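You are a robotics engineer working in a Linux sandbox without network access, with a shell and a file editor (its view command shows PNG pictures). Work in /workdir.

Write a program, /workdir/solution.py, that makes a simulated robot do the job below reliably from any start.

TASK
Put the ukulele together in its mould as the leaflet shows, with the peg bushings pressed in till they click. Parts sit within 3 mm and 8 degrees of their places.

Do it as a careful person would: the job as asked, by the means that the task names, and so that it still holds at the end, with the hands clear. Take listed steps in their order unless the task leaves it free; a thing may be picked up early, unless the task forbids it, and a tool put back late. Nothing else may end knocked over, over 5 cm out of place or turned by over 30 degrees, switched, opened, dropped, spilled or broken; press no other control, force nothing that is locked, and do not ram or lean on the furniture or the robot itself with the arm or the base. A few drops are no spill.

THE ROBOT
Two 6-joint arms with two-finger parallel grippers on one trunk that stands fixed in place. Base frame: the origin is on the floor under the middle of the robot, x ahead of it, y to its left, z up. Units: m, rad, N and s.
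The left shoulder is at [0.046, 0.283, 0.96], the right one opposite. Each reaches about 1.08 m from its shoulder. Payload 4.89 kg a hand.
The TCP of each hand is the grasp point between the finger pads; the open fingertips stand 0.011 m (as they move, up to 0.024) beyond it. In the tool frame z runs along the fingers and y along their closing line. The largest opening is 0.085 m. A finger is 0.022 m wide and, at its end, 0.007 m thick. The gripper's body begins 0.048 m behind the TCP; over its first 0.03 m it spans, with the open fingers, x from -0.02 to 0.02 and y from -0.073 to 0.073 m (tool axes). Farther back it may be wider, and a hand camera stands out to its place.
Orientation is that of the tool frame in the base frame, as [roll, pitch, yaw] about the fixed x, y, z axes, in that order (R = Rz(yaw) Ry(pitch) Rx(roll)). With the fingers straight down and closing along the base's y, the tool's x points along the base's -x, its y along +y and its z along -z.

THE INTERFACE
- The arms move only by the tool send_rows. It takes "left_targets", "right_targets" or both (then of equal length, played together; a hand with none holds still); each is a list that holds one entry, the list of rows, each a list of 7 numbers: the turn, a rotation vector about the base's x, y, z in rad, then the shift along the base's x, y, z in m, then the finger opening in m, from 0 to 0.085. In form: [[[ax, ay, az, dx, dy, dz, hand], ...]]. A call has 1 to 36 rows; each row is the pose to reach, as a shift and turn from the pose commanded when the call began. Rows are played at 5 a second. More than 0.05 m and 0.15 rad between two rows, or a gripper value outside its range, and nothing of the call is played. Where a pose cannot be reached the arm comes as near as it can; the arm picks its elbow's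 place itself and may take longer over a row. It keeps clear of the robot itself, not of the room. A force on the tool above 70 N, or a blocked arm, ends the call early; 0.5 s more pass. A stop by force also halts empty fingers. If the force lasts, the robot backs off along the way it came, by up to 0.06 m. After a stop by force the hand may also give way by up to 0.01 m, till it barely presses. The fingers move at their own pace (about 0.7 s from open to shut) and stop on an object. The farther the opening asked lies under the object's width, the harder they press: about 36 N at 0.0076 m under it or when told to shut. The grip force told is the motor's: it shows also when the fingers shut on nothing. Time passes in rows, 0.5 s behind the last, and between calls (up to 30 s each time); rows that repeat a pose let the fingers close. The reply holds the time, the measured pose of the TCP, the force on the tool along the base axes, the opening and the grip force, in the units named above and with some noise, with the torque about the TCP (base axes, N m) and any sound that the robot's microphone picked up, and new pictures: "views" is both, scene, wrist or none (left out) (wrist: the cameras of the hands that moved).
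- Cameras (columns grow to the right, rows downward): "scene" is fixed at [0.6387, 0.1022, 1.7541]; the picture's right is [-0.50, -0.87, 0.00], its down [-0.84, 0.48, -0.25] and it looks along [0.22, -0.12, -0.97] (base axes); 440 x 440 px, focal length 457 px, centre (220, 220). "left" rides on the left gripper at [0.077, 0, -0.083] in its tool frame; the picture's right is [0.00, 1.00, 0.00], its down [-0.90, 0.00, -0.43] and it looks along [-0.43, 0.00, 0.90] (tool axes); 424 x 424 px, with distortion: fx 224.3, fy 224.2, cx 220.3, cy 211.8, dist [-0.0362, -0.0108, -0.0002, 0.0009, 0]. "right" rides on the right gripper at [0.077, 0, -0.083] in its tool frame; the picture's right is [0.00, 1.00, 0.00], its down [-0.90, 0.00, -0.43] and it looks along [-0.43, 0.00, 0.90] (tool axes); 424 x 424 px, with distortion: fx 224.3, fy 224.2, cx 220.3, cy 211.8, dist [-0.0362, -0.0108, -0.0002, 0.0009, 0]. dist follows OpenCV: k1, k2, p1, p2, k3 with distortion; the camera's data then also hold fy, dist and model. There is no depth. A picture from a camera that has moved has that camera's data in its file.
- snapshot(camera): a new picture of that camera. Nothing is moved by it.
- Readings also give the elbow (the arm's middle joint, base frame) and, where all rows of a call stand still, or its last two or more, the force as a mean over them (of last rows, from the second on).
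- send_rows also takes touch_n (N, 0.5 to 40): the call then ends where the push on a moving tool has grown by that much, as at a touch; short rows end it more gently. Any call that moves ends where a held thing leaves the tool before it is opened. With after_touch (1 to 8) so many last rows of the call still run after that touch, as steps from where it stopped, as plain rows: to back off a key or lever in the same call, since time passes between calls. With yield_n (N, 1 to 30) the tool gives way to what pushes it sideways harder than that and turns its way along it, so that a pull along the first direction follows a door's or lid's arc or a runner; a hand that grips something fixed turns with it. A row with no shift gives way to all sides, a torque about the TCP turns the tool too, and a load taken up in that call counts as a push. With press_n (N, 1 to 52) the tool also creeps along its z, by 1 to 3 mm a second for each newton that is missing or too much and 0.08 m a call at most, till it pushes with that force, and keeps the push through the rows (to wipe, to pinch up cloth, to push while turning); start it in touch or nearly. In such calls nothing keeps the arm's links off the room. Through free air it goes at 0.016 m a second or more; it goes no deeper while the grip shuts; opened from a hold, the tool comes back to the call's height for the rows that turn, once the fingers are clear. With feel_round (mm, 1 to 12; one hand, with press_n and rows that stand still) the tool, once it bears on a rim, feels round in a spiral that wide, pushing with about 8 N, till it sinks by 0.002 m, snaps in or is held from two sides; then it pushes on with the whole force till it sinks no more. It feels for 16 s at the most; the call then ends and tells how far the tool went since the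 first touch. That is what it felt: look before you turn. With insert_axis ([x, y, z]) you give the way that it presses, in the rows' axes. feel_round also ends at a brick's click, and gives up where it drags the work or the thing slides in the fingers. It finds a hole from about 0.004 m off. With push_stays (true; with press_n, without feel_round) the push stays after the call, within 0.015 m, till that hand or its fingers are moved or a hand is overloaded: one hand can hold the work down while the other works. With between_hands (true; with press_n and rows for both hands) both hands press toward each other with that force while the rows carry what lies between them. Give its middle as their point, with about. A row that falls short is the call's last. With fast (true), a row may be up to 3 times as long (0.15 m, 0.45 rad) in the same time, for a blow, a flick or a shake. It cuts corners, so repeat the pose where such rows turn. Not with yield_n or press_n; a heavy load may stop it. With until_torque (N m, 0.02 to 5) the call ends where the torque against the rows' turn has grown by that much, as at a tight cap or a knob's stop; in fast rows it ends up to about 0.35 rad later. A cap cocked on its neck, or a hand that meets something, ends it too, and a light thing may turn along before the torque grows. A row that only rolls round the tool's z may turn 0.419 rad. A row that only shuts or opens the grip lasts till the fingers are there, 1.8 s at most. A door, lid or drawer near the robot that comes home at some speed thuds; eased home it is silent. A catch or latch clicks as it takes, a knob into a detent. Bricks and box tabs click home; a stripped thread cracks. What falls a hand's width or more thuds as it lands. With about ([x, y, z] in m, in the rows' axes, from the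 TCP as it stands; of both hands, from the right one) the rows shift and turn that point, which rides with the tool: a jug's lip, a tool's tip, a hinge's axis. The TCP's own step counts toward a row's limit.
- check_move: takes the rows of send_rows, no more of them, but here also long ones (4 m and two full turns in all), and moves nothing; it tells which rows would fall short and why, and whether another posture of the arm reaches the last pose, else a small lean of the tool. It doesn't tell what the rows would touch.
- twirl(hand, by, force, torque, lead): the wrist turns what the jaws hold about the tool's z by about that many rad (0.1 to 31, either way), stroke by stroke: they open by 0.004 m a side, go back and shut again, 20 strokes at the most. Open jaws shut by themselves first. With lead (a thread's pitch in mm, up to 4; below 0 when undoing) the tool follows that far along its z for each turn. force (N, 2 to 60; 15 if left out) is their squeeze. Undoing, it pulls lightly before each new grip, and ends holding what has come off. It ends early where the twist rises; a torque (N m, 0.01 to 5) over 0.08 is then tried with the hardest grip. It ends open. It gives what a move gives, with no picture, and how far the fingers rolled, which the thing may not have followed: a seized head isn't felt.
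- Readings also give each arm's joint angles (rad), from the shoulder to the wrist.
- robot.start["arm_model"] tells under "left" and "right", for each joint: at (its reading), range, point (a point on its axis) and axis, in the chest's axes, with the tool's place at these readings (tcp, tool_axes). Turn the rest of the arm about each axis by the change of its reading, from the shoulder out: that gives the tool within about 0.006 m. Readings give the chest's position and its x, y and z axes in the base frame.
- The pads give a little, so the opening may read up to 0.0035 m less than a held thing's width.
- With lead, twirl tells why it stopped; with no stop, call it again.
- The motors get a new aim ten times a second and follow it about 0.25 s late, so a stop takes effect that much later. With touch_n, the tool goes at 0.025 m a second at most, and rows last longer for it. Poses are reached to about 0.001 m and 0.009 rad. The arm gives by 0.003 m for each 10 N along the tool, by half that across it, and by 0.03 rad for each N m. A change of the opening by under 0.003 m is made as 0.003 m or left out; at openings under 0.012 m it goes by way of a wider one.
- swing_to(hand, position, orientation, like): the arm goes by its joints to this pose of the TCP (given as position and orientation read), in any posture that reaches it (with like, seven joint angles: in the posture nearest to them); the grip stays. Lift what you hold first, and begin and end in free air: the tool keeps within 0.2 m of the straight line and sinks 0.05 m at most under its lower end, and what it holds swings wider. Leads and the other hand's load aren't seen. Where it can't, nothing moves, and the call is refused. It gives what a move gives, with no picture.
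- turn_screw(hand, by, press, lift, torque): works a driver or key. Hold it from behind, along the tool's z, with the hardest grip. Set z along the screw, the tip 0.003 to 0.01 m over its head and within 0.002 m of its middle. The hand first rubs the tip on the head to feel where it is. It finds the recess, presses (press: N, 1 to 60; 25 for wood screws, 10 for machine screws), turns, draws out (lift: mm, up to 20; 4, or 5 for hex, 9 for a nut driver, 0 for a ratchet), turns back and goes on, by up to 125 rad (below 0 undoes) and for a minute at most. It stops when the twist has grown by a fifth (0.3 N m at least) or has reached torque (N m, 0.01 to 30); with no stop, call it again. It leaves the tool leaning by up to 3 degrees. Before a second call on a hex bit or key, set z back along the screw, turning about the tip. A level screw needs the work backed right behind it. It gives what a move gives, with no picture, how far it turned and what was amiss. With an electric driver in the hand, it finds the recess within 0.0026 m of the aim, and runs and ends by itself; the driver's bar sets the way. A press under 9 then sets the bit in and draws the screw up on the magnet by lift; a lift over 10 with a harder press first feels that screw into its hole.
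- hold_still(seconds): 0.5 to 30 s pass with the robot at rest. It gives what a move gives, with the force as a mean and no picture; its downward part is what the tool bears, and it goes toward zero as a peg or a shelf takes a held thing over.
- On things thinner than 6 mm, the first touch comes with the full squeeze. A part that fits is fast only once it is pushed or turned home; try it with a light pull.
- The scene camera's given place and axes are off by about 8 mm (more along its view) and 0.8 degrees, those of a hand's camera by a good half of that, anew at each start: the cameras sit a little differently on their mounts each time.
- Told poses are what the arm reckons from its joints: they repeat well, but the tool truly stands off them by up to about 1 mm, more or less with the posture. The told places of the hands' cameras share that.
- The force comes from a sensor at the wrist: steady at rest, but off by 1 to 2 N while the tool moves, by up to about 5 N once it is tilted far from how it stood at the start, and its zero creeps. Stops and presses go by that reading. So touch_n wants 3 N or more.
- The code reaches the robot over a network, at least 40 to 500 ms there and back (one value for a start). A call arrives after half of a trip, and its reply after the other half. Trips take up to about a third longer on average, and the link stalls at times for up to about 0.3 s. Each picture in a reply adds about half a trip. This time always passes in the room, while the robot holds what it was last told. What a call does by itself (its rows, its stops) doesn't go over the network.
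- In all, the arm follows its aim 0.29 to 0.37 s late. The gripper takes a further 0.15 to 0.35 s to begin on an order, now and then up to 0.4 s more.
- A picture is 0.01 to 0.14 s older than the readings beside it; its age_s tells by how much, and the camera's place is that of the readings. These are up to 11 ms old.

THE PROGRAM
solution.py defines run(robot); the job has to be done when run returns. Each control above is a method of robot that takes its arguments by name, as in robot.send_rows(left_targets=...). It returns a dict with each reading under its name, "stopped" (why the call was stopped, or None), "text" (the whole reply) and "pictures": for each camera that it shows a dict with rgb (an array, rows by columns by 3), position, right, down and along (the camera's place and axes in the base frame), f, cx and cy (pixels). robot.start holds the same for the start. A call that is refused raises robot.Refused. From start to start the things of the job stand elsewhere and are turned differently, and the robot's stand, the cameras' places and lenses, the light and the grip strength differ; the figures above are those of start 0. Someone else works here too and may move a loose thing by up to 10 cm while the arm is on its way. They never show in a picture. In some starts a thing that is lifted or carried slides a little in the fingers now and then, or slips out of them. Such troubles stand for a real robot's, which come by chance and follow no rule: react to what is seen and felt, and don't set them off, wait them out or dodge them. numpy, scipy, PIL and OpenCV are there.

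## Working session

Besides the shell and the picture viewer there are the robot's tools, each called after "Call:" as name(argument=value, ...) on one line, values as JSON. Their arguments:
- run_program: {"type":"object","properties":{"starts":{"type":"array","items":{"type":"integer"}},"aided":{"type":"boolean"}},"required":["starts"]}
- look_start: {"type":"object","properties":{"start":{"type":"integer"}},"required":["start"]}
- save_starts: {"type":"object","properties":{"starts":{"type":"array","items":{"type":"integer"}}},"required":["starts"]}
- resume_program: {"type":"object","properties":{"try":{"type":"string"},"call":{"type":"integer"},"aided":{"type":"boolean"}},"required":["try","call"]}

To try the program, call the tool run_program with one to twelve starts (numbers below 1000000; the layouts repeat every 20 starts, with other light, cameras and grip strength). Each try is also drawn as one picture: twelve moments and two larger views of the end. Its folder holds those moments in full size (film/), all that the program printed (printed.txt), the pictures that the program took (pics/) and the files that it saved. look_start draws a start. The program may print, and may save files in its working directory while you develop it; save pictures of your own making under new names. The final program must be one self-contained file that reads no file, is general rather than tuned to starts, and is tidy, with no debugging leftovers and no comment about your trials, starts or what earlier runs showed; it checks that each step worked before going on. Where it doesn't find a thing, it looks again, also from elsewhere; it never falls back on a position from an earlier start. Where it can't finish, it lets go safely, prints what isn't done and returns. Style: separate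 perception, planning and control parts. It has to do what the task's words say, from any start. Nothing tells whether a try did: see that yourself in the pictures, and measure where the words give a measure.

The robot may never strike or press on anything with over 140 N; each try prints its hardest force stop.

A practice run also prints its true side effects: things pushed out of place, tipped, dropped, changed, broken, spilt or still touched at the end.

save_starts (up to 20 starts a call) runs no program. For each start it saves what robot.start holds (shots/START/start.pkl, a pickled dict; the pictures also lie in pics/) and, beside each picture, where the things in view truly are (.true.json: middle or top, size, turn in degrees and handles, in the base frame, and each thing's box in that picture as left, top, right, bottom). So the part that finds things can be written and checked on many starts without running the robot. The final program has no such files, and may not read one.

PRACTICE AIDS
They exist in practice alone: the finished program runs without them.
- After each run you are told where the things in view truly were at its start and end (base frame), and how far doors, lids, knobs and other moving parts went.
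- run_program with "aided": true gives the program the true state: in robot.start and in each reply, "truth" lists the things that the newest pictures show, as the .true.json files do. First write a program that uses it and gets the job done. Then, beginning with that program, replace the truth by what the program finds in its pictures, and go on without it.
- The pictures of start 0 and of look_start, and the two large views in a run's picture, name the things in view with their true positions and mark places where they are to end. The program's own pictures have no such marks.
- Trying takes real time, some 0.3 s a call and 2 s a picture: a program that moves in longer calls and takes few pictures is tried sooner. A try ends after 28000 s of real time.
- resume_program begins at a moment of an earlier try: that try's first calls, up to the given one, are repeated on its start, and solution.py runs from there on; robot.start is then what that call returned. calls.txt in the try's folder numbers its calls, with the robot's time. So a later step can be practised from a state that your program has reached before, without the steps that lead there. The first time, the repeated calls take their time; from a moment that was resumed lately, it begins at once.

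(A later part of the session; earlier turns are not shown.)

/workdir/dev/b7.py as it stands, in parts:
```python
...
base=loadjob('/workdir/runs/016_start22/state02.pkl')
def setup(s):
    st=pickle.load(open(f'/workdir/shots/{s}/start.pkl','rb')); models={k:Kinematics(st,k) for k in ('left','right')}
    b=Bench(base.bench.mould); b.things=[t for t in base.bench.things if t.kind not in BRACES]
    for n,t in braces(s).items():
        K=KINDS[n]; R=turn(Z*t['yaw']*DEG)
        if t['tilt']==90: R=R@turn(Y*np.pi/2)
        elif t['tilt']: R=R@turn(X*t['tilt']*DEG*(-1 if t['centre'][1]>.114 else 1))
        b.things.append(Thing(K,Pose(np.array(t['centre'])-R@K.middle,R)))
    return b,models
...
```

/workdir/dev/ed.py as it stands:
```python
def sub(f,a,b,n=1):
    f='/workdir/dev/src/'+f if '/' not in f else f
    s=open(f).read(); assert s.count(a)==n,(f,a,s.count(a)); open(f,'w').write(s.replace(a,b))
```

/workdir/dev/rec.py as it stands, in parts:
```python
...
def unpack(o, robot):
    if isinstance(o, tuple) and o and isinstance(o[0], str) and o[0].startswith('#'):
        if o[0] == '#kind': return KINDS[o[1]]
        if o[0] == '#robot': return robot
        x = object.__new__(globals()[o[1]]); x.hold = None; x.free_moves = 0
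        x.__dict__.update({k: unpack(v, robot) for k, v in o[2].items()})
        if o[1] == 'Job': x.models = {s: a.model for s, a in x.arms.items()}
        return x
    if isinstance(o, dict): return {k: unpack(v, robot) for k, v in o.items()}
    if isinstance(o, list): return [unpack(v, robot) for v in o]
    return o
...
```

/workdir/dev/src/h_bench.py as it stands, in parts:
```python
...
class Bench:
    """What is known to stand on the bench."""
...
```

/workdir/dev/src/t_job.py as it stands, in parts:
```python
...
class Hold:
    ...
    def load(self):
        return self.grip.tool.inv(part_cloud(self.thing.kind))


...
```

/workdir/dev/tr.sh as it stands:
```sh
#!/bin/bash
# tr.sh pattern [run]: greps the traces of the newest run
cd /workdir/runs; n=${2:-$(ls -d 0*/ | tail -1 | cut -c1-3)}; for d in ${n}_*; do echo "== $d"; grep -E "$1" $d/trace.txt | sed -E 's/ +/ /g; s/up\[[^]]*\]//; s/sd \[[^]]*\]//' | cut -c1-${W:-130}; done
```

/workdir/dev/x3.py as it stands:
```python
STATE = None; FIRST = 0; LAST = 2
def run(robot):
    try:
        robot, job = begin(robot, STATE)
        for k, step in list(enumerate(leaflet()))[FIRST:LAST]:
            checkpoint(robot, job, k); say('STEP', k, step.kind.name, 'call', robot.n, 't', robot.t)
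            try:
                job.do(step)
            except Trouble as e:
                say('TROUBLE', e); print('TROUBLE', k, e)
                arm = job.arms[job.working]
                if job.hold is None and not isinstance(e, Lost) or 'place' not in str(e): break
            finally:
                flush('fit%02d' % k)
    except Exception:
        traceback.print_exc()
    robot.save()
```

```bash
cd /workdir/dev/src; cat a_base.py d_hand.py f_picture.py; grep -n "def \|^class \|    \"\"\"" c_edges.py
```

```text
"""Assembles the soprano ukulele in its mould, in the order of the leaflet.

The file has five parts: geometry, the kit's drawings, perception, planning and control.
Lengths are in metres and angles in radians, except in the drawings, which are in millimetres.
"""
from copy import copy
from dataclasses import dataclass, field
from functools import lru_cache
from itertools import product, takewhile

import cv2
import numpy as np
from scipy.interpolate import CubicSpline
from scipy.spatial import ConvexHull, cKDTree
from scipy.spatial.transform import Rotation

# ======================================================================================
# Geometry
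# ======================================================================================

MM = 1e-3
DEG = np.pi / 180
X, Y, Z = np.eye(3)


def unit(v):
    v = np.asarray(v, float)
    return v / np.maximum(np.linalg.norm(v, axis=-1, keepdims=True), 1e-12)


def turn(vector):
    """The rotation matrix of a rotation vector."""
    return Rotation.from_rotvec(np.asarray(vector, float)).as_matrix()


def turn_vector(matrix):
    return Rotation.from_matrix(matrix).as_rotvec()


def turn_between(a, b):
    """The least rotation that takes one direction to another."""
    axis = np.cross(a, b)
    return turn(unit(axis) * np.arctan2(np.linalg.norm(axis), a @ b))


def wrap(angle, period=2 * np.pi):
    return (angle + period / 2) % period - period / 2


def heading(angle):
    return np.array([np.cos(angle), np.sin(angle), 0.0])


def bearing(vector):
    return float(np.arctan2(vector[1], vector[0]))


class Pose:
    """A rigid placement: position p and rotation matrix R."""

    def __init__(self, p=(0, 0, 0), R=None):
        self.p = np.array(p, float)
        self.R = np.eye(3) if R is None else np.array(R, float)

    @staticmethod
    def level(p, yaw):
        return Pose(p, turn(Z * yaw))

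    def __matmul__(self, other):
        return Pose(self.p + self.R @ other.p, self.R @ other.R)

    def __call__(self, points):
        return np.asarray(points) @ self.R.T + self.p

    @property
    def inv(self):
        return Pose(-self.p @ self.R, self.R.T)

    @property
    def yaw(self):
        return bearing(self.R[:, 0])

    @property
    def tilt(self):
        return float(np.arccos(np.clip(self.R[2, 2], -1, 1)))

    def shifted(self, step):
        return Pose(self.p + step, self.R)

    def at_height(self, z):
        return Pose(np.r_[self.p[:2], z], self.R)

    def toward(self, other, share):
        """The pose that lies this share of the way to the other."""
        return Pose(self.p + (other.p - self.p) * share, turn(turn_vector(other.R @ self.R.T) * share) @ self.R)

    def apart(self, other):
        """The distance and the angle to the other pose."""
        return np.linalg.norm(other.p - self.p), np.linalg.norm(turn_vector(other.R @ self.R.T))

    def nudged(self, twist):
        """This pose shifted along and turned about its own axes."""
        return self @ Pose(twist[:3], turn(twist[3:]))




# The gripper, in its tool frame.
CAMERA_MOUNT = Pose([0.0769, 0, -0.0834], [[0, -0.9026, -0.4305], [1, 0, 0], [0, -0.4305, 0.9026]])
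WIDEST = 0.085
FINGER_WIDTH = 0.022


def fingertip(opening):
    """How far the fingertips stand beyond the TCP; they swing forward as they close."""
    return np.sqrt(0.0575 ** 2 - (0.037 - (WIDEST - opening) / 2) ** 2) - 0.033


def hand_pieces(opening):
    """The gripper as convex pieces: fingers, their links, the body and the camera."""
    y, tip = opening / 2 / MM, fingertip(opening) / MM
    sections = [
        (11, [(y, tip), (y + 7, tip), (y + 7, tip - 38), (y, tip - 38)]),
        (8, [(y + 7, tip - 4), (y + 13, tip - 8), (y + 16, tip - 38), (y + 2, tip - 38)]),
        (14, [(y + 2, tip - 36), (y + 14, tip - 36), (y + 31, tip - 48), (y + 31, tip - 57), (y + 2, tip - 52)]),
        (20, [(y + 1, tip - 42), (y + 8, tip - 38), (y + 15, tip - 45), (21, -78), (6, -74)]),
        (14, [(y + 20, tip - 47), (y + 31, tip - 48), (58 + y / 4, -62 - y / 2), (58 + y / 4, -95), (28, -90)]),
    ]
    pieces = [np.array([(x, side * a, b) for x in (-half, half) for a, b in corners]) * MM
              for half, corners in sections for side in (-1, 1)]
    return pieces + [block(0, 0, 62, 32, -80, -58), turned((76, -63), (76, -190))]


CAMERA_HOUSING = block(70, 0, 64, 56, -135, -70)


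def finger_edges(opening):
    """The edges of the fingers that show in the hand's own camera."""
    y, tip = opening / 2 / MM, fingertip(opening) / MM
    lines = []
    for side in (-1, 1):
        for a, b, outward, tint, count in [
                ((-11, 0.08, -7), (-11, 0.08, -30), -X, DARKER, 8),
                ((-5, -0.12, -0.38), (4, -0.12, -0.38), Z, DARKER, 5),
                ((11, 1.43, -8), (11, 1.43, -33), -Y, LIGHTER, 8),
                ((11, 6.64, -18), (11, 6.64, -33), Y, LIGHTER, 8),
                ((11, 2.5, -37.5), (11, 5.8, -37.5), -Z, LIGHTER, 4)]:
            mirror = np.array([1, side, 1])
            lines.append(line(np.add(a, (0, y, tip)) * mirror, np.add(b, (0, y, tip)) * mirror,
                              outward * mirror, tint, count))
    return Shape(*lines)


def ahead(tool):
    """The level direction that is up in the picture of the tool's camera."""
    return unit(np.cross(Z, tool.R[:, 1]))


def way_out(tool):
    """The steepest way up between the pads."""
    return unit(Z - tool.R[:, 1] * tool.R[2, 1])


# ======================================================================================
# Perception
# ======================================================================================

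EDGE_NOISE = 0.5


def told_pose(data):
    axes = np.transpose([data["right"], data["down"], data["along"]])
    return Pose(data["position"], Rotation.from_matrix(axes).as_matrix())


class Picture:
    """A picture with its lens and the pose of its camera (x right, y down, z ahead)."""

    def __init__(self, data, camera, tool=None, opening=None):
        self.camera, self.tool, self.opening = camera, tool, opening
        self.rgb = np.asarray(data["rgb"], np.float32)
        self.log = np.log(cv2.GaussianBlur(self.rgb, (0, 0), 0.6) + 12)
        self.focal = np.array([data["f"], data.get("fy", data["f"])])
        self.centre = np.array([data["cx"], data["cy"]]) - 0.5
        self.distortion = np.array(data.get("dist", np.zeros(5)), float)
        self.clear = np.ones(self.rgb.shape[:2], np.uint8)

    def pixels(self, points):
        """Where points, given in the camera's frame, show in the picture."""
        depth = np.maximum(points[..., 2], 5 * MM)
        x, y = points[..., 0] / depth, points[..., 1] / depth
        k1, k2, p1, p2, k3 = self.distortion
        r = np.minimum(x * x + y * y, 3.0)
        gain = 1 + r * (k1 + r * (k2 + r * k3))
        bent = np.stack([x * gain + 2 * p1 * x * y + p2 * (r + 2 * x * x),
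                         y * gain + p1 * (r + 2 * y * y) + 2 * p2 * x * y], -1)
        return bent * self.focal + self.centre

    def aim(self, mount):
        """Places the camera of a hand's picture on its mount, and hides the hand."""
        self.camera = self.tool @ mount
        self.clear[:] = 1
        self.hide(self.tool, hand_pieces(self.opening))

    def uncovered(self):
        """A copy in which nothing is hidden."""
        other = copy(self)
        other.clear = np.ones_like(self.clear)
        return other

    def project(self, points):
        return self.pixels(self.camera.inv(points))

    def hide(self, pose, pieces, margin=2):
        """Notes that these pieces cover what lies behind them."""
        placed = self.camera.inv @ pose
        for piece in pieces:
            points = placed(piece)
            points = points[points[:, 2] > 0.01]
            if len(points) > 2:
                outline = cv2.convexHull(np.int32(np.rint(self.pixels(points))))
                cv2.fillConvexPoly(self.clear, outline, 0)
                cv2.polylines(self.clear, [outline], True, 0, 2 * margin + 1)

    def sample(self, image, pixels, how=cv2.INTER_LINEAR):
        grid = np.asarray(pixels, np.float32).reshape(len(pixels), -1, 2)
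        values = cv2.remap(image, grid, None, how)
        return values.reshape(pixels.shape[:-1] + image.shape[2:])

    def shows(self, pixels):
        size = np.array(self.clear.shape[::-1])
        inside = np.all((pixels > 4) & (pixels < size - 5), -1)
        return inside & (self.sample(self.clear, pixels, cv2.INTER_NEAREST) > 0)

    def view_of(self, point):
        """How well a point shows: 0 if not at all, more from near and from above."""
        sight = self.camera.p - point
        return float(self.shows(self.project(point[None]))[0] * unit(sight)[2] ** 2 / np.linalg.norm(sight))

    def normals(self, edges, placed):
        """The pixels of the edges of a part (placed in the camera's frame) and their normals."""
        at = self.pixels(placed(edges.point))
        along = self.pixels(placed(edges.point + edges.tangent * 0.2 * MM)) - at
        out = self.pixels(placed(edges.point + edges.outward * 0.2 * MM)) - at
        normal = unit(along[:, ::-1] * (1, -1))
        return at, normal * np.where(np.sum(normal * out, 1) < 0, -1, 1)[:, None]

    def find_edges(self, at, normal, tint, span):
        """Looks along each normal for a step of the right tint.

        Returns how far out each step lies, in pixels, and a weight that is 0 where none is.
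        """
        offsets = np.arange(-span - 1.5, span + 1.6, 0.5)
        line = at[:, None] + offsets[None, :, None] * normal[:, None]
        side = normal[:, None, ::-1] * (0.7, -0.7)
        colour = sum(self.sample(self.rgb, line + k * side, cv2.INTER_CUBIC) for k in (-1, 0, 1)) / 3
        log = np.log(np.maximum(colour, 0) + 12)
        change = log[:, :-4] - log[:, 4:]
        right_way = np.einsum("nkc,nc->nk", change, tint)
        right_way += ~tint.any(1)[:, None] * np.abs(change).mean(2)
        slope = np.linalg.norm(colour[:, :-4] + colour[:, 1:-3] - colour[:, 3:-1] - colour[:, 4:], axis=2)
        offsets = offsets[2:-2]
        peak = (slope[:, 1:-1] >= slope[:, :-2]) & (slope[:, 1:-1] > slope[:, 2:])
        merit = np.sqrt(np.maximum(right_way[:, 1:-1], 0)) * peak
        merit *= np.exp(-0.5 * (offsets[1:-1] / (0.8 * span)) ** 2)
        best = np.argmax(merit, 1) + 1
        rows = np.arange(len(at))
        low, mid, high = (slope[rows, best + k] for k in (-1, 0, 1))
        between = 0.25 * (low - high) / np.minimum(low - 2 * mid + high, -1e-6)
        weight = np.clip((right_way[rows, best] - 0.04) / 0.12, 0, 1) * peak[rows, best - 1]
        return offsets[best] + np.clip(between, -0.25, 0.25), weight


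@dataclass
class Fit:
    """What a fit found: its values, the share of edges matched and how sure the values are."""
    values: np.ndarray
    match: float
    seen: int
    spread: np.ndarray


def fit_edges(views, prior, spans=(5, 3, 2, 1.5, 1.5), start=None):
    """Finds the values that lay model edges on the edges in pictures.

    Each view is (picture, shape, place), where place(values) is the pose of the shape in
    that camera's frame. The values are expected near 0, give or take 'prior'.
    """
    prior = np.asarray(prior, float)
    values = np.zeros(len(prior)) if start is None else np.array(start, float)
    free = np.flatnonzero(prior > 0)
    spread = prior.copy()
    for span in spans:
        slopes, offsets, weights = [np.zeros((0, len(free)))], [np.zeros(0)], [np.zeros(0)]
        for picture, shape, place in views:
            placed = place(values)
            edges = shape(placed.inv.p)
            edges = edges.only(picture.shows(picture.pixels(placed(edges.point))))
            if not len(edges.point):
                continue
            at, normal = picture.normals(edges, placed)
            offset, weight = picture.find_edges(at, normal, edges.tint, span)
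            steps = np.eye(len(prior))[free] * 1e-5
            moved = [picture.pixels(place(values + step)(edges.point)) - at for step in steps]
            slopes.append(np.einsum("pnk,nk->np", np.reshape(moved, (-1, len(at), 2)), normal) / 1e-5)
            offsets.append(offset)
            weights.append(weight)
        slope, offset, weight = map(np.concatenate, (slopes, offsets, weights))
        step = np.zeros(len(free))
        for softness in (1.0, 0.5, 0.3, 0.25, 0.25):
            miss = offset - slope @ step
            trust = weight / (1 + (miss / (softness * span)) ** 2) ** 2 / EDGE_NOISE ** 2
            normal_matrix = slope.T @ (slope * trust[:, None]) + np.diag(prior[free] ** -2)
            step = np.linalg.solve(normal_matrix,
                                   slope.T @ (trust * offset) - values[free] / prior[free] ** 2)
        values[free] += step
        spread[free] = np.sqrt(np.diag(np.linalg.inv(normal_matrix)))
    matched = (np.abs(offset - slope @ step) < 0.8) & (weight > 0.2)
    return Fit(values, float(matched.sum() / max(len(matched), 1)), len(matched), spread)
8:class Edges:
9:    """Sample points on the outlines that a part shows, in the part's own frame."""
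16:    def join(parts):
20:    def only(self, chosen):
34:class Outline:
35:    """A level line through corners (mm), with the inside on its left.
39:    """
41:    def __init__(self, corners, z, tint, closed=True, depth=0.0, facing="top", pitch=2.0,
58:    def __call__(self, eye):
68:def ring(x, y, diameter, z, tint, count=14, **wall):
75:def box(x, y, length, width, z, tint, **wall):
80:def both_sides(corners, z, tint, **wall):
81:    """An open line on the side of negative y, and its mirror image."""
86:def curve(knots, inset=0.0, count=90):
87:    """A smooth line through the knots, moved to its left by inset."""
94:class Shape:
95:    """The outlines by which a part is recognised."""
97:    def __init__(self, *outlines):
100:    def __call__(self, eye):
103:    def above(self, level):
104:        """What shows of a part that is sunk in up to this level (mm)."""
108:    def on_any_ground(self, eye):
109:        """The same edges, whichever side of them is the lighter."""
114:def line(a, b, outward, tint, count=8):
115:    """A straight edge from a to b (mm) that is always in view."""
121:def prism(corners, low, high):
122:    """The corner points of an upright convex piece."""
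126:def block(x, y, length, width, low, high):
130:def turned(*profile, x=0.0, y=0.0):
131:    """The points of a convex piece with round sections, each given as (diameter, z)."""
136:class Silhouette:
137:    """The outer outline of convex pieces, as seen from any side."""
139:    def __init__(self, pieces, tint, pitch=1.2):
142:    def above(self, level):
146:    def __call__(self, eye):
151:        def flat(points):
```

```bash
cd /workdir/dev; python - <<'E'
from ed import sub
sub('/workdir/dev/rec.py',"        if o[1] == 'Job': x.models = {s: a.model for s, a in x.arms.items()}\n","        if o[1] == 'Job':\n            x.models = {s: a.model for s, a in x.arms.items()}\n            for m in x.models.values(): m.floor = x.bench.floor\n")
sub('/workdir/dev/b7.py',"    b=Bench(base.bench.mould);","    for m in models.values(): m.floor=.74\n    b=Bench(base.bench.mould);")
E
cat b1.py t5.py | head -60; ./build.sh x3.py; python - <<'E'
import json
for s in (1,16,17,11,7,19):
    d=json.load(open(f'/workdir/shots/{s}/pics/000_scene.true.json')) if __import__('os').path.exists(f'/workdir/shots/{s}/pics/000_scene.true.json') else None
    print(s, type(d))
E
```

```text
from t5 import *
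import json
def braces(s):
    out={}
    for f in glob.glob(f'/workdir/shots/{s}/pics/*.true.json'):
        for t in json.load(open(f))['things']:
            if 'brace' in t['name']: out[t['name']]=t
    return out
if __name__=='__main__':
  for s in range(20):
    st=pickle.load(open(f'/workdir/shots/{s}/start.pkl','rb')); M=Kinematics(st,'left'); row=f'{s:2d}'
    for n,t in sorted(braces(s).items(),reverse=True):
        P=Pose.level(t['centre'],t['yaw']*DEG); row+=f"  | {n[:5]} {t['centre']} yaw{t['yaw']:4.0f} tilt{t['tilt']:3d} "
        for y in (0,30):
            best=None
            for roll in range(0,50,1):
                for lean in range(0,47,2):
                    R=P.R@turn(-Y*roll*DEG)@leaning(-np.pi/2,lean*DEG)
                    T=pinching(P(np.array([0,y,2])*MM),R,.007,.006)
                    if M.reaches(T) : best=(roll,lean); break
                if best: break
            row+=f' {best}'
    print(row)
from tk import *
exec(open('rec.py').read())
def loadjob(fn):
    n,o=pickle.load(open(fn,'rb')); return unpack(o,None)
if __name__=='__main__':
  for fn in sys.argv[1:]:
    job=loadjob(fn); models={s:a.model for s,a in job.arms.items()}
    for k,step in list(enumerate(leaflet()))[2:]:
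        host, thing = job.bench.of_kind(step.host, True)[0], job.bench.of_kind(step.kind, False)[0]
        t=time.time(); plan=Planner(job.bench, thing, step, host.pose).direct(models)
        if plan is None: print(k,step.kind.name,None); thing.pose=host.pose@step.seat; thing.seated=True; continue
        side,grip,seat=plan; T=seat@grip.tool
        print(k,step.kind.name,side,'lean %.0f az %.0f'%(np.degrees(np.arccos(-T.R[2,2])),np.degrees(bearing(T.R[:,2]))),'spin %.2f'%models[side].posture(T)[5],'pinch',np.round(grip.pinch.point,1),'low %.1f'%(1e3*(T(hand_cloud(round(grip.pinch.width))[0])[:,2].min()-seat.p[2])),'%.1fs'%(time.time()-t))
        thing.pose=seat; thing.seated=True
2165 ../solution.py
1 <class 'dict'>
16 <class 'dict'>
17 <class 'dict'>
11 <class 'dict'>
7 <class 'dict'>
19 <class 'dict'>
```

Call:
run_program(starts=[20,21,27,31,34,36,37,39])

```text
start 20: the program ran to its end; ended at 310 s after 120 calls; force stops 0; side effects: none; picture: runs/036_start20/film.png
truly, at the start (base frame, m): short brace middle [1.025, 0.117, 0.754], turned 1.0 degrees; long brace middle [1.074, 0.113, 0.754], turned 5.0 degrees; soundboard middle [0.757, 0.241, 0.756], turned -90.0 degrees; ukulele neck middle [0.885, 0.194, 0.768], turned -90.0 degrees; fretboard middle [0.701, -0.131, 0.754], turned -90.0 degrees; bridge middle [0.699, 0.05, 0.744], turned 20.0 degrees; tuning peg middle [0.813, 0.055, 0.769], turned -90.0 degrees; bridge pin middle [0.777, 0.06, 0.759], turned -90.0 degrees; tuning peg middle [0.813, 0.013, 0.769], turned -90.0 degrees; bridge pin middle [0.777, 0.026, 0.759], turned -90.0 degrees; tuning peg middle [0.813, -0.029, 0.769], turned -90.0 degrees; bridge pin middle [0.777, -0.008, 0.759], turned -90.0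 degrees; tuning peg middle [0.813, -0.071, 0.769], turned -90.0 degrees; bridge pin middle [0.777, -0.042, 0.759], turned -90.0 degrees; string nut middle [0.777, -0.115, 0.756], turned 0.0 degrees; saddle middle [0.777, -0.2, 0.756], turned 0.0 degrees
truly, at the end (base frame, m): short brace middle [0.96, -0.048, 0.798], turned 90.0 degrees; long brace middle [0.96, -0.183, 0.798], turned -90.0 degrees; soundboard middle [0.757, 0.241, 0.756], turned -90.0 degrees; ukulele neck middle [0.885, 0.194, 0.768], turned -90.0 degrees; fretboard middle [0.701, -0.131, 0.754], turned -90.0 degrees; bridge middle [0.699, 0.05, 0.744], turned 20.0 degrees; tuning peg middle [0.813, 0.055, 0.769], turned -90.0 degrees; bridge pin middle [0.777, 0.06, 0.759], turned -90.0 degrees; tuning peg middle [0.813, 0.013, 0.769], turned -90.0 degrees; bridge pin middle [0.777, 0.026, 0.759], turned -90.0 degrees; tuning peg middle [0.813, -0.029, 0.769], turned -90.0 degrees; bridge pin middle [0.777, -0.008, 0.759], turned -90.0 degrees; tuning peg middle [0.813, -0.071, 0.769], turned -90.0 degrees; bridge pin middle [0.777, -0.042, 0.759], turned -90.0 degrees; string nut middle [0.777, -0.115, 0.756], turned 0.0 degrees; saddle middle [0.777, -0.2, 0.756], turned 0.0 degrees

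start 21: the program ran to its end; ended at 229 s after 104 calls; force stops 0; side effects: none; picture: runs/036_start21/film.png
truly, at the start (base frame, m): short brace middle [1.021, 0.163, 0.753], turned -9.0 degrees; long brace middle [1.06, 0.087, 0.754], turned 0.0 degrees; soundboard middle [0.757, 0.241, 0.756], turned -90.0 degrees; ukulele neck middle [0.885, 0.194, 0.768], turned -90.0 degrees; fretboard middle [0.713, -0.131, 0.754], turned -94.0 degrees; bridge middle [0.71, 0.07, 0.744], turned 3.0 degrees; tuning peg middle [0.813, 0.055, 0.769], turned -90.0 degrees; tuning peg middle [0.813, 0.013, 0.769], turned -90.0 degrees; tuning peg middle [0.813, -0.029, 0.769], turned -90.0 degrees; tuning peg middle [0.813, -0.071, 0.769], turned -90.0 degrees; string nut middle [0.777, -0.115, 0.756], turned 0.0 degrees; saddle middle [0.777, -0.2, 0.756], turned 0.0 degrees; peg bushing middle [0.808, -0.151, 0.759], turned -87.0 degrees; peg bushing middle [0.805, -0.19, 0.759], turned -98.0 degrees; peg bushing middle [0.814, -0.224, 0.759], turned -85.0 degrees; green plug middle [0.715, -0.308, 0.746], turned 90.0 degrees
truly, at the end (base frame, m): short brace middle [1.021, 0.163, 0.753], turned -9.0 degrees; long brace middle [1.06, 0.087, 0.754], turned 0.0 degrees; soundboard middle [0.757, 0.241, 0.756], turned -90.0 degrees; ukulele neck middle [0.885, 0.194, 0.768], turned -90.0 degrees; fretboard middle [0.713, -0.131, 0.754], turned -94.0 degrees; bridge middle [0.71, 0.07, 0.744], turned 3.0 degrees; tuning peg middle [0.813, 0.055, 0.769], turned -90.0 degrees; bridge pin middle [0.777, 0.06, 0.759], turned -90.0 degrees; tuning peg middle [0.813, 0.013, 0.769], turned -90.0 degrees; bridge pin middle [0.777, 0.026, 0.759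], turned -90.0 degrees; tuning peg middle [0.813, -0.029, 0.769], turned -90.0 degrees; bridge pin middle [0.777, -0.008, 0.759], turned -90.0 degrees; tuning peg middle [0.813, -0.071, 0.769], turned -90.0 degrees; bridge pin middle [0.777, -0.042, 0.759], turned -90.0 degrees; string nut middle [0.777, -0.115, 0.756], turned 0.0 degrees; saddle middle [0.777, -0.2, 0.756], turned 0.0 degrees
the short brace has moved
the short brace has moved
the short brace has moved
the short brace has moved
the short brace has moved
the short brace has moved
the short brace has moved
the short brace has moved
TROUBLE 0 the short brace is not in

start 27: the program ran to its end; ended at 81 s after 27 calls; force stops 0; side effects: none; picture: runs/036_start27/film.png
truly, at the start (base frame, m): short brace middle [1.011, 0.162, 0.746], turned 5.0 degrees; long brace middle [1.074, 0.122, 0.751], turned -9.0 degrees; soundboard middle [0.752, 0.241, 0.756], turned -92.0 degrees; ukulele neck middle [0.885, 0.194, 0.768], turned -90.0 degrees; fretboard middle [0.701, -0.131, 0.754], turned -90.0 degrees; bridge middle [0.685, 0.051, 0.744], turned 0.0 degrees; tuning peg middle [0.813, 0.055, 0.769], turned -90.0 degrees; tuning peg middle [0.813, 0.013, 0.769], turned -90.0 degrees; tuning peg middle [0.813, -0.029, 0.769], turned -90.0 degrees; tuning peg middle [0.813, -0.071, 0.769], turned -90.0 degrees; string nut middle [0.777, -0.115, 0.756], turned 0.0 degrees; saddle middle [0.777, -0.2, 0.756], turned 0.0 degrees; peg bushing middle [0.813, -0.231, 0.759], turned -90.0 degrees; dome knob middle [0.697, 0.414, 0.749], turned -90.0 degrees; dome knob middle [0.749, 0.414, 0.749], turned -90.0 degrees; green plug middle [0.715, -0.308, 0.746], turned 90.0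 degrees
truly, at the end (base frame, m): short brace middle [1.011, 0.162, 0.746], turned 5.0 degrees; long brace middle [1.074, 0.122, 0.751], turned -9.0 degrees; soundboard middle [0.752, 0.241, 0.756], turned -92.0 degrees; ukulele neck middle [0.885, 0.194, 0.768], turned -90.0 degrees; fretboard middle [0.701, -0.131, 0.754], turned -90.0 degrees; bridge middle [0.685, 0.051, 0.744], turned 0.0 degrees; tuning peg middle [0.813, 0.055, 0.769], turned -90.0 degrees; tuning peg middle [0.813, 0.013, 0.769], turned -90.0 degrees; tuning peg middle [0.813, -0.029, 0.769], turned -90.0 degrees; tuning peg middle [0.813, -0.071, 0.769], turned -90.0 degrees; string nut middle [0.777, -0.115, 0.756], turned 0.0 degrees; saddle middle [0.777, -0.2, 0.756], turned 0.0 degrees; peg bushing middle [0.806, -0.127, 0.759], turned -98.0 degrees; peg bushing middle [0.818, -0.165, 0.759], turned -88.0 degrees; peg bushing middle [0.822, -0.202, 0.759], turned -89.0 degrees; peg bushing middle [0.813, -0.231, 0.759], turned -90.0 degrees
Traceback (most recent call last):
  File "solution.py", line 2156, in run
    job.do(step)
    ~~~~~~^^^^^^
  File "solution.py", line 2014, in do
    self.bring_near(thing)
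    ~~~~~~~~~~~~~~~^^^^^^^
  File "solution.py", line 1819, in bring_near
    self.shove(arm, brace, shove)
    ~~~~~~~~~~^^^^^^^^^^^^^^^^^^^
  File "solution.py", line 2147, in shove
    say('  shove', pd(brace), td(poses[0]), (poses[-1].p - poses[0].p) * 1e3, 'call', self.robot.n); _shove(self, arm, brace, poses)
                                                                                                     ~~~~~~^^^^^^^^^^^^^^^^^^^^^^^^^
  File "solution.py", line 1801, in shove
    arm.play(poses[1:], touch_n=12)
    ~~~~~~~~^^^^^^^^^^^^^^^^^^^^^^^
  File "solution.py", line 1580, in play
    self.read(self.robot.send_rows(**{f"{self.side}_targets": [rows]}, **options))
              ~~~~~~~~~~~~~~~~~~~~^^^^^^^^^^^^^^^^^^^^^^^^^^^^^^^^^^^^^^^^^^^^^^^
  File "solution.py", line 2034, in call
    reply = getattr(self.robot, name)(**kw)
Refused: row 1 steps farther than a row can; nothing moved

start 31: the program ran to its end; ended at 245 s after 99 calls; force stops 0; side effects: none; picture: runs/036_start31/film.png
truly, at the start (base frame, m): short brace middle [1.023, 0.145, 0.753], turned -6.0 degrees; long brace middle [1.08, 0.134, 0.746], turned -1.0 degrees; soundboard middle [0.757, 0.241, 0.756], turned -90.0 degrees; ukulele neck middle [0.885, 0.194, 0.768], turned -90.0 degrees; fretboard middle [0.701, -0.131, 0.754], turned -90.0 degrees; bridge middle [0.679, 0.044, 0.744], turned 21.0 degrees; tuning peg middle [0.813, 0.055, 0.769], turned -90.0 degrees; bridge pin middle [0.777, 0.06, 0.759], turned -90.0 degrees; tuning peg middle [0.813, 0.013, 0.769], turned -90.0 degrees; bridge pin middle [0.777, 0.026, 0.759], turned -90.0 degrees; tuning peg middle [0.813, -0.029, 0.769], turned -90.0 degrees; bridge pin middle [0.777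, -0.008, 0.759], turned -90.0 degrees; tuning peg middle [0.813, -0.071, 0.769], turned -90.0 degrees; bridge pin middle [0.777, -0.042, 0.759], turned -90.0 degrees; string nut middle [0.777, -0.115, 0.756], turned 0.0 degrees; saddle middle [0.777, -0.2, 0.756], turned 0.0 degrees
truly, at the end (base frame, m): short brace middle [0.96, -0.047, 0.798], turned 90.0 degrees; long brace middle [0.96, -0.183, 0.798], turned -90.0 degrees; soundboard middle [0.757, 0.241, 0.756], turned -90.0 degrees; ukulele neck middle [0.885, 0.194, 0.768], turned -90.0 degrees; fretboard middle [0.701, -0.131, 0.754], turned -90.0 degrees; bridge middle [0.679, 0.044, 0.744], turned 21.0 degrees; tuning peg middle [0.813, 0.055, 0.769], turned -90.0 degrees; bridge pin middle [0.777, 0.06, 0.759], turned -90.0 degrees; tuning peg middle [0.813, 0.013, 0.769], turned -90.0 degrees; bridge pin middle [0.777, 0.026, 0.759], turned -90.0 degrees; tuning peg middle [0.813, -0.029, 0.769], turned -90.0 degrees; bridge pin middle [0.777, -0.008, 0.759], turned -90.0 degrees; tuning peg middle [0.813, -0.071, 0.769], turned -90.0 degrees; bridge pin middle [0.777, -0.042, 0.759], turned -90.0 degrees; string nut middle [0.777, -0.115, 0.756], turned 0.0 degrees; saddle middle [0.777, -0.2, 0.756], turned 0.0 degrees

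start 34: the program ran to its end; ended at 164 s after 53 calls; force stops 0; side effects: none; picture: runs/036_start34/film.png
truly, at the start (base frame, m): short brace middle [1.009, 0.115, 0.743], turned 2.0 degrees; long brace middle [1.072, 0.14, 0.754], turned -4.0 degrees; soundboard middle [0.757, 0.241, 0.756], turned -90.0 degrees; ukulele neck middle [0.885, 0.194, 0.768], turned -90.0 degrees; fretboard middle [0.701, -0.131, 0.754], turned -90.0 degrees; bridge middle [0.683, 0.065, 0.744], turned 27.0 degrees; tuning peg middle [0.813, 0.055, 0.769], turned -90.0 degrees; tuning peg middle [0.813, 0.013, 0.769], turned -90.0 degrees; tuning peg middle [0.813, -0.029, 0.769], turned -90.0 degrees; tuning peg middle [0.813, -0.071, 0.769], turned -90.0 degrees; string nut middle [0.777, -0.115, 0.756], turned 0.0 degrees; saddle middle [0.777, -0.2, 0.756], turned 0.0 degrees; peg bushing middle [0.808, -0.118, 0.759], turned -101.0 degrees; peg bushing middle [0.821, -0.157, 0.759], turned -81.0 degrees; peg bushing middle [0.813, -0.195, 0.759], turned -90.0 degrees; peg bushing middle [0.813, -0.231, 0.759], turned -90.0 degrees
truly, at the end (base frame, m): short brace middle [1.007, 0.245, 0.743], turned -179.0 degrees; long brace middle [1.072, 0.14, 0.754], turned -4.0 degrees; soundboard middle [0.757, 0.241, 0.756], turned -90.0 degrees; ukulele neck middle [0.885, 0.194, 0.768], turned -90.0 degrees; fretboard middle [0.701, -0.131, 0.754], turned -90.0 degrees; bridge middle [0.683, 0.065, 0.744], turned 27.0 degrees; tuning peg middle [0.813, 0.013, 0.769], turned -90.0 degrees; tuning peg middle [0.813, -0.029, 0.769], turned -90.0 degrees; bridge pin middle [0.777, -0.008, 0.759], turned -90.0 degrees; tuning peg middle [0.813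, -0.071, 0.769], turned -90.0 degrees; string nut middle [0.777, -0.115, 0.756], turned 0.0 degrees; saddle middle [0.777, -0.2, 0.756], turned 0.0 degrees; peg bushing middle [0.808, -0.118, 0.759], turned -101.0 degrees; peg bushing middle [0.821, -0.157, 0.759], turned -81.0 degrees; peg bushing middle [0.813, -0.195, 0.759], turned -90.0 degrees; peg bushing middle [0.813, -0.231, 0.759], turned -90.0 degrees
Traceback (most recent call last):
  File "solution.py", line 2156, in run
    job.do(step)
    ~~~~~~^^^^^^
  File "solution.py", line 2014, in do
    self.bring_near(thing)
    ~~~~~~~~~~~~~~~^^^^^^^
  File "solution.py", line 1819, in bring_near
    self.shove(arm, brace, shove)
    ~~~~~~~~~~^^^^^^^^^^^^^^^^^^^
  File "solution.py", line 2147, in shove
    say('  shove', pd(brace), td(poses[0]), (poses[-1].p - poses[0].p) * 1e3, 'call', self.robot.n); _shove(self, arm, brace, poses)
                                                                                                     ~~~~~~^^^^^^^^^^^^^^^^^^^^^^^^^
  File "solution.py", line 1801, in shove
    arm.play(poses[1:], touch_n=12)
    ~~~~~~~~^^^^^^^^^^^^^^^^^^^^^^^
  File "solution.py", line 1580, in play
    self.read(self.robot.send_rows(**{f"{self.side}_targets": [rows]}, **options))
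              ~~~~~~~~~~~~~~~~~~~~^^^^^^^^^^^^^^^^^^^^^^^^^^^^^^^^^^^^^^^^^^^^^^^
  File "solution.py", line 2034, in call
    reply = getattr(self.robot, name)(**kw)
Refused: row 1 steps farther than a row can; nothing moved

start 36: the program ran to its end; ended at 34 s after 19 calls; force stops 0; side effects: none; picture: runs/036_start36/film.png
truly, at the start (base frame, m): short brace middle [1.026, 0.117, 0.754], turned 4.0 degrees; long brace middle [1.064, 0.103, 0.754], turned -9.0 degrees; soundboard middle [0.757, 0.241, 0.756], turned -90.0 degrees; ukulele neck middle [0.885, 0.194, 0.768], turned -90.0 degrees; fretboard middle [0.701, -0.131, 0.754], turned -90.0 degrees; bridge middle [0.712, 0.048, 0.744], turned 12.0 degrees; tuning peg middle [0.813, 0.055, 0.769], turned -90.0 degrees; tuning peg middle [0.813, 0.013, 0.769], turned -90.0 degrees; tuning peg middle [0.813, -0.029, 0.769], turned -90.0 degrees; tuning peg middle [0.813, -0.071, 0.769], turned -90.0 degrees; string nut middle [0.777, -0.115, 0.756], turned 0.0 degrees; saddle middle [0.777, -0.2, 0.756], turned 0.0 degrees; green plug middle [0.716, -0.308, 0.746], turned 90.0 degrees; green plug middle [0.716, -0.352, 0.746], turned 90.0 degrees; dome knob middle [0.697, 0.414, 0.749], turned -90.0 degrees; orange plug middle [0.716, -0.398, 0.746], turned 90.0 degrees
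truly, at the end (base frame, m): short brace middle [1.026, 0.117, 0.754], turned 4.0 degrees; long brace middle [1.064, 0.103, 0.754], turned -9.0 degrees; soundboard middle [0.757, 0.241, 0.756], turned -90.0 degrees; ukulele neck middle [0.885, 0.194, 0.768], turned -90.0 degrees; fretboard middle [0.701, -0.131, 0.754], turned -90.0 degrees; bridge middle [0.712, 0.048, 0.744], turned 12.0 degrees; tuning peg middle [0.813, 0.055, 0.769], turned -90.0 degrees; bridge pin middle [0.777, 0.06, 0.759], turned -90.0 degrees; tuning peg middle [0.813, 0.013, 0.769], turned -90.0 degrees; bridge pin middle [0.777, 0.026, 0.759], turned -90.0 degrees; tuning peg middle [0.813, -0.029, 0.769], turned -90.0 degrees; bridge pin middle [0.777, -0.008, 0.759], turned -90.0 degrees; tuning peg middle [0.813, -0.071, 0.769], turned -90.0 degrees; bridge pin middle [0.777, -0.042, 0.759], turned -90.0 degrees; string nut middle [0.777, -0.115, 0.756], turned 0.0 degrees; saddle middle [0.777, -0.2, 0.756], turned 0.0 degrees
Traceback (most recent call last):
  File "solution.py", line 2156, in run
    job.do(step)
    ~~~~~~^^^^^^
  File "solution.py", line 2007, in do
    thing = self.bench.of_kind(step.kind, False)[0]
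            ~~~~~~~~~~~~~~~~~~~~~~~~~~~~~~~~~~~~^^^
IndexError: list index out of range

start 37: the program ran to its end; ended at 385 s after 149 calls; force stops 0; side effects: none; picture: runs/036_start37/film.png
truly, at the start (base frame, m): short brace middle [1.001, 0.086, 0.746], turned 0.0 degrees; long brace middle [1.061, 0.094, 0.754], turned -5.0 degrees; soundboard middle [0.757, 0.241, 0.756], turned -90.0 degrees; ukulele neck middle [0.885, 0.194, 0.768], turned -90.0 degrees; fretboard middle [0.701, -0.131, 0.754], turned -90.0 degrees; bridge middle [0.692, 0.047, 0.744], turned -16.0 degrees; tuning peg middle [0.813, 0.055, 0.769], turned -90.0 degrees; bridge pin middle [0.777, 0.06, 0.759], turned -90.0 degrees; tuning peg middle [0.813, 0.013, 0.769], turned -90.0 degrees; bridge pin middle [0.777, 0.026, 0.759], turned -90.0 degrees; tuning peg middle [0.813, -0.029, 0.769], turned -90.0 degrees; bridge pin middle [0.777, -0.008, 0.759], turned -90.0 degrees; tuning peg middle [0.813, -0.071, 0.769], turned -90.0 degrees; bridge pin middle [0.777, -0.042, 0.759], turned -90.0 degrees; string nut middle [0.777, -0.115, 0.756], turned 0.0 degrees; saddle middle [0.777, -0.2, 0.756], turned 0.0 degrees
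truly, at the end (base frame, m): short brace middle [0.96, -0.048, 0.798], turned 90.0 degrees; long brace middle [0.96, -0.184, 0.798], turned -90.0 degrees; soundboard middle [0.757, 0.241, 0.756], turned -90.0 degrees; ukulele neck middle [0.885, 0.194, 0.768], turned -90.0 degrees; fretboard middle [0.701, -0.131, 0.754], turned -90.0 degrees; bridge middle [0.692, 0.047, 0.744], turned -16.0 degrees; tuning peg middle [0.813, 0.055, 0.769], turned -90.0 degrees; bridge pin middle [0.777, 0.06, 0.759], turned -90.0 degrees; tuning peg middle [0.813, 0.013, 0.769], turned -90.0 degrees; bridge pin middle [0.777, 0.026, 0.759], turned -90.0 degrees; tuning peg middle [0.813, -0.029, 0.769], turned -90.0 degrees; bridge pin middle [0.777, -0.008, 0.759], turned -90.0 degrees; tuning peg middle [0.813, -0.071, 0.769], turned -90.0 degrees; bridge pin middle [0.777, -0.042, 0.759], turned -90.0 degrees; string nut middle [0.777, -0.115, 0.756], turned 0.0 degrees; saddle middle [0.777, -0.2, 0.756], turned 0.0 degrees

start 39: the program ran to its end; ended at 483 s after 162 calls; force stops 0; side effects: none; picture: runs/036_start39/film.png
truly, at the start (base frame, m): short brace middle [1.022, 0.173, 0.752], turned -7.0 degrees; long brace middle [1.073, 0.103, 0.752], turned -9.0 degrees; soundboard middle [0.752, 0.242, 0.756], turned -93.0 degrees; ukulele neck middle [0.885, 0.194, 0.768], turned -90.0 degrees; fretboard middle [0.704, -0.129, 0.754], turned -92.0 degrees; bridge middle [0.686, 0.059, 0.744], turned 22.0 degrees; tuning peg middle [0.813, 0.055, 0.769], turned -90.0 degrees; tuning peg middle [0.813, 0.013, 0.769], turned -90.0 degrees; tuning peg middle [0.813, -0.029, 0.769], turned -90.0 degrees; tuning peg middle [0.813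, -0.071, 0.769], turned -90.0 degrees; string nut middle [0.777, -0.115, 0.756], turned 0.0 degrees; saddle middle [0.777, -0.2, 0.756], turned 0.0 degrees; peg bushing middle [0.802, -0.119, 0.759], turned -93.0 degrees; peg bushing middle [0.805, -0.162, 0.759], turned -89.0 degrees; peg bushing middle [0.813, -0.196, 0.759], turned -84.0 degrees; peg bushing middle [0.814, -0.224, 0.759], turned -84.0 degrees
truly, at the end (base frame, m): short brace middle [0.96, -0.047, 0.798], turned 90.0 degrees; long brace middle [1.125, 0.14, 0.743], turned -119.0 degrees; soundboard middle [0.752, 0.242, 0.756], turned -93.0 degrees; ukulele neck middle [0.885, 0.194, 0.768], turned -90.0 degrees; fretboard middle [0.704, -0.129, 0.754], turned -92.0 degrees; bridge middle [0.686, 0.059, 0.744], turned 22.0 degrees; tuning peg middle [0.813, 0.055, 0.769], turned -90.0 degrees; tuning peg middle [0.813, 0.013, 0.769], turned -90.0 degrees; tuning peg middle [0.813, -0.029, 0.769], turned -90.0 degrees; bridge pin middle [0.777, -0.008, 0.759], turned -90.0 degrees; tuning peg middle [0.813, -0.071, 0.769], turned -90.0 degrees; string nut middle [0.777, -0.115, 0.756], turned 0.0 degrees; saddle middle [0.777, -0.2, 0.756], turned 0.0 degrees; peg bushing middle [0.802, -0.119, 0.759], turned -93.0 degrees; peg bushing middle [0.805, -0.162, 0.759], turned -89.0 degrees; peg bushing middle [0.813, -0.196, 0.759], turned -84.0 degrees
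the long brace is out of reach
the long brace is out of reach
the long brace is out of reach
the long brace is out of reach
the long brace is out of reach
TROUBLE 1 the long brace is not in
```

```bash
cd /workdir; W=150 dev/tr.sh 'missing|STEP|ferry|shove|look_for|relocate|plan|seated|TROUBLE' | grep -v '^$' | awk '/^==/{n=0} {n++; if(n<26) print}'
```

```text
== 036_start20
missing []
STEP 0 short brace call 19 t 37.5
 relocate [-0.19 0.35 -0.1 -1.42 -3.21 0.15]  m0.87 n283
 shove short brace [1025.2 116.2 754.5] yaw0.9  lean33 az-30 [ 1.75 116.43 0.27] call 24
 look_for [1026.76 233.23 754.53] ['short brace [1025.5 155. 754.6] yaw-0.4 ']
 relocate [ 0.02 0.08 -0.15 -0.08 -1.27 -0.24]  m0.90 n283
 shove short brace [1025.5 155.1 754.4] yaw-0.4  lean28 az-30 [ 3.05 109.17 0.01] call 36
 look_for [1028.95 264.57 754.43] ['short brace [1026.5 212.7 750.5] yaw-182.8 ']
 relocate [ 0.99 0.53 -0.38 1.15 3.25 -2.02]  m0.74 n284
 ferry short brace [1025.5 212.2 750.1] yaw-182.9  lean39 az-73 roll14 call 48
 look_for [990.76 326.96 746.65] ['short brace [987.4 333.6 746.4] yaw23.4 ']
 plan left short brace [987.4 333.6 746.4] yaw23.4  | A [0 0] w7 lean30 az-66 | A [0 0] w7 lean30 az-0 call 59
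 relocate [-0.34 0.02 -0.23 2.65 -1.48 -3.4 ]  m0.73 n304
 measure_seated [-0.12 -0.12 -0.75 3. 0.05 1.08]  m0.98 n147
STEP 1 long brace call 78 t 201.7
 relocate [-0.26 0.47 -0.64 -1.58 0.85 0.15]  m0.93 n363
 ferry long brace [1074.5 112.4 752.2] yaw5.4  lean38 az-49 roll25 call 83
 look_for [997.74 309.77 746.18] ['long brace [997.8 309.1 746.3] yaw23.8 ']
 plan right long brace [997.8 309.1 746.3] yaw23.8  | A [ 0 60] w7 lean46 az-66 | A [0 0] w7 lean38 az-0 call 94
 relocate [-0.31 0.11 -0.48 -1.48 -3.23 -0.62]  m0.82 n342
 measure_seated [ 0.11 0.24 -0.66 -3.69 0.01 -4.27]  m0.99 n172
== 036_start21
missing ['rack']
STEP 0 short brace call 19 t 36.4
 relocate [-0.16 0.58 0.26 -1. -0.76 7.63]  m0.50 n288
 look_for [1023.29 164.15 745.66] ['short brace [1022. 164. 745.7] yaw-189.3 ']
 relocate [-1.4 1.03 0.31 -1.11 1.03 31.75]  m0.48 n293
 look_for [1021.96 164.01 745.72] ['short brace [1023.4 163.9 745.6] yaw-187.7 ']
 relocate [-0.22 1.08 0.44 -4.03 -0.45 4.66]  m0.46 n289
 look_for [1023.41 163.92 745.57] ['short brace [1021.8 164.1 745.7] yaw-189.3 ']
 relocate [-1.46 0.05 0.34 -2.33 0.11 33.15]  m0.49 n293
 look_for [1021.79 164.06 745.75] ['short brace [1023.6 164. 745.6] yaw-187.6 ']
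 relocate [ 0.16 0.57 0.38 -3.28 0.75 2.46]  m0.47 n287
 look_for [1023.58 163.99 745.61] ['short brace [1023.2 163.8 745.6] yaw-187.7 ']
 relocate [-0.54 0.59 0.42 -3.56 -0.44 5.7 ]  m0.42 n291
 look_for [1023.16 163.84 745.6 ] ['short brace [1023.1 164.1 745.6] yaw-187.9 ']
 relocate [-0.68 1.03 0.38 -3.5 0.3 8.56]  m0.44 n291
 look_for [1023.1 164.11 745.58] ['short brace [1023. 164. 745.5] yaw-187.9 ']
 relocate [-0.4 0.05 0.34 -2.57 -0.01 7.12]  m0.46 n291
 look_for [1023.01 163.97 745.48] ['short brace [1023.3 163.9 745.6] yaw-187.7 ']
TROUBLE the short brace is not in
== 036_start27
missing []
STEP 0 short brace call 19 t 35.3
 relocate [ 0.04 0.59 -0.39 -7.44 0.7 0.07]  m0.82 n260
 shove short brace [1071. 104.9 750.9] yaw-189.0  lean43 az-15 [-33.72 4.94 0.89] call 24
== 036_start31
missing ['peg bushing']
STEP 0 short brace call 19 t 36.2
 relocate [-0.37 0.64 -0.02 2.03 4.74 -1.4 ]  m0.92 n308
 ferry short brace [1023.5 144.2 752.4] yaw-186.0  lean19 az-36 roll17 call 24
 look_for [990.29 328.89 746.71] ['short brace [991.2 328.9 745.5] yaw24.0 ']
 plan left short brace [991.2 328.9 745.5] yaw24.0  | A [0 0] w7 lean30 az-66 | A [0 0] w7 lean30 az-0 call 35
 relocate [-0.12 -0.49 -0.27 -0.17 0.12 0.13]  m0.85 n302
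 measure_seated [ 0.09 0. -0.3 2.28 -0.07 2.68]  m0.96 n148
STEP 1 long brace call 54 t 138.4
 relocate [ 0.01 -0.37 0.29 -2.86 -3.8 -0.41]  m0.88 n348
 shove long brace [1081. 134.1 745. ] yaw-0.8  lean39 az-15 [-29.57 -0.46 0.77] call 59
 look_for [1051.82 133.59 744.99] ['long brace [1092.4 145.3 745.5] yaw40.2 ']
 plan right long brace [1092.4 145.3 745.5] yaw40.2  | A [ 0 60] w7 lean46 az-49 | A [0 0] w7 lean38 az-0 call 67
 relocate [-0.21 -0.46 -0.24 -1.88 -0.1 -0.89]  m0.77 n340
 measure_seated [-0.13 0.33 -0.42 -3.73 0.03 4.3 ]  m0.97 n177
== 036_start34
missing []
STEP 0 short brace call 19 t 39.8
 relocate [ 0.19 0.13 -0.23 0.31 1.26 0.21]  m0.81 n295
 shove short brace [1008. 115. 743.] yaw-178.3  lean28 az-30 [ 0.45 92.61 -0.07] call 24
 look_for [1008.32 207.56 743.03] ['short brace [1006. 206.3 742.9] yaw-179.0 ']
 relocate [-0.08 0.03 -0.21 -0.2 1.69 0.03]  m0.83 n319
 shove short brace [1006.1 206.2 742.7] yaw-179.0  lean15 az-15 [ 0.03 47.77 -0.23] call 37
 look_for [1005.84 253.68 742.66] ['short brace [1006.5 244.8 743. ] yaw-179.1 ']
 relocate [ 0.18 0.04 -0.36 -2.96 1.38 -0.31]  m0.83 n312
 shove short brace [1006.3 244.8 742.7] yaw-179.1  lean15 az-15 [-0.02 27.88 -0.11] call 50
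== 036_start36
missing ['rack', 'short brace']
STEP 0 short brace call 19 t 33.8
== 036_start37
missing []
STEP 0 short brace call 19 t 34.0
 relocate [-0.08 0.54 0.44 1.9 -4.14 0. ]  m0.88 n271
 shove short brace [1000.7 84.3 746.2] yaw-180.2  lean38 az-60 [ 2.86 103.55 0.64] call 25
 look_for [1003.81 188.36 746.16] ['short brace [1000.9 96.2 745.8] yaw-0.3 ']
 relocate [ 0.33 -0.19 -0.2 0.62 2.68 0.51]  m0.77 n289
 shove short brace [1001.2 96. 745.6] yaw-0.3  lean29 az-15 [ 4.78 117.38 -0.39] call 39
 look_for [1006.5 213.52 745.61] ['short brace [1002.9 150.8 745.9] yaw-0.0 ']
 relocate [ 0.52 -0.34 -0.11 -1.53 -1.57 -1.45]  m0.52 n289
 shove short brace [1003.4 150.5 745.8] yaw-0.1  lean23 az-15 [ 3.3 114.18 -0.58] call 53
 look_for [1005.97 265.02 745.8 ] ['short brace [1004.6 261.7 745.8] yaw0.1 ']
 relocate [-0.34 0.2 -0.3 0.27 -0.04 -0.19]  m0.83 n307
 ferry short brace [1004.3 261.9 745.5] yaw0.1  lean17 az-70 roll6 call 66
 look_for [990.5 327.16 745.67] ['short brace [990.5 326.9 745.7] yaw23.8 ']
 plan left short brace [990.5 326.9 745.7] yaw23.8  | A [0 0] w7 lean30 az-66 | A [0 0] w7 lean30 az-0 call 77
 relocate [-0.21 0.26 0.14 -2.73 0.14 -0.49]  m0.85 n301
 measure_seated [-0.31 -0.09 -0.81 2.47 -0.01 -3.84]  m0.99 n147
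STEP 1 long brace call 95 t 258.8
 relocate [-0.28 0.31 0.04 -0.1 0.72 0.29]  m0.89 n332
 shove long brace [1061. 93.5 753.5] yaw-185.1  lean37 az-15 [-29.37 1.98 0.61] call 100
 look_for [1031.69 95.46 753.55] ['long brace [1051.6 93.5 753.3] yaw14.4 ']
 relocate [-0.33 -0.11 0. -4.96 0.72 -1.01]  m0.76 n336
 ferry long brace [1051.3 93.3 753.3] yaw14.3  lean41 az-67 roll7 call 112
 look_for [997.4 310.48 744.93] ['long brace [997.5 310.6 745. ] yaw23.8 ']
== 036_start39
missing []
STEP 0 short brace call 19 t 40.2
 relocate [-0.06 -0.46 -0.09 1.45 1.31 0.2 ]  m0.89 n282
 shove short brace [1022.3 173.4 752.6] yaw-186.8  lean24 az-30 [11.93 90.77 -0.05] call 24
 look_for [1034.33 264.57 752.58] ['short brace [1023.2 201.3 750.7] yaw-184.7 ']
 relocate [ 0.07 -0.05 -0.05 1.57 0.18 -0.2 ]  m0.85 n287
 shove short brace [1023.1 201.4 750.7] yaw-184.7  lean23 az-15 [ 6.37 63.49 -0.07] call 36
 look_for [1029.73 264.46 750.67] ['short brace [1024.9 222.4 745.6] yaw-185.0 ']
 relocate [-0.44 0.29 -0.12 4.01 -0.77 -0.26]  m0.89 n296
 ferry short brace [1025.3 222. 745.5] yaw-185.0  lean28 az-65 roll15 call 48
 look_for [990.9 328.33 745.63] ['short brace [991.5 329.2 745.5] yaw24.2 ']
 plan left short brace [991.5 329.2 745.5] yaw24.2  | A [0 0] w7 lean30 az-66 | A [0 0] w7 lean30 az0 call 59
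 relocate [ 0.14 -0.72 0.32 -3.94 0.18 -2.25]  m0.86 n299
 measure_seated [-0.04 -0.05 -0.5 3.41 -0.06 -3.49]  m0.96 n141
STEP 1 long brace call 77 t 209.7
 relocate [ 0.4 0.22 0.32 7.13 1.53 -2.22]  m0.93 n298
 look_for [1073.96 103.12 751.69] ['long brace [1073.8 103. 752.1] yaw-188.8 ']
 relocate [ 0.17 -0.43 0.49 2.86 3.1 -1.29]  m0.91 n319
 look_for [1073.75 103.01 752.09] ['long brace [1073.6 103.1 752. ] yaw-188.8 ']
 relocate [-0.04 -0.05 0.38 3.43 3.41 -0.84]  m0.91 n318
 look_for [1073.6 103.1 752. ] ['long brace [1073.7 103.1 752.3] yaw-188.8 ']
 look_for [1073.7 103.11 752.28] ['long brace [1073.9 103. 751.7] yaw-188.8 ']
 relocate [ 0.07 -0.22 0.27 4.57 4.71 -1.21]  m0.91 n318
 look_for [1073.85 102.98 751.66] ['long brace [1073.7 103. 752.2] yaw-188.8 ']
```

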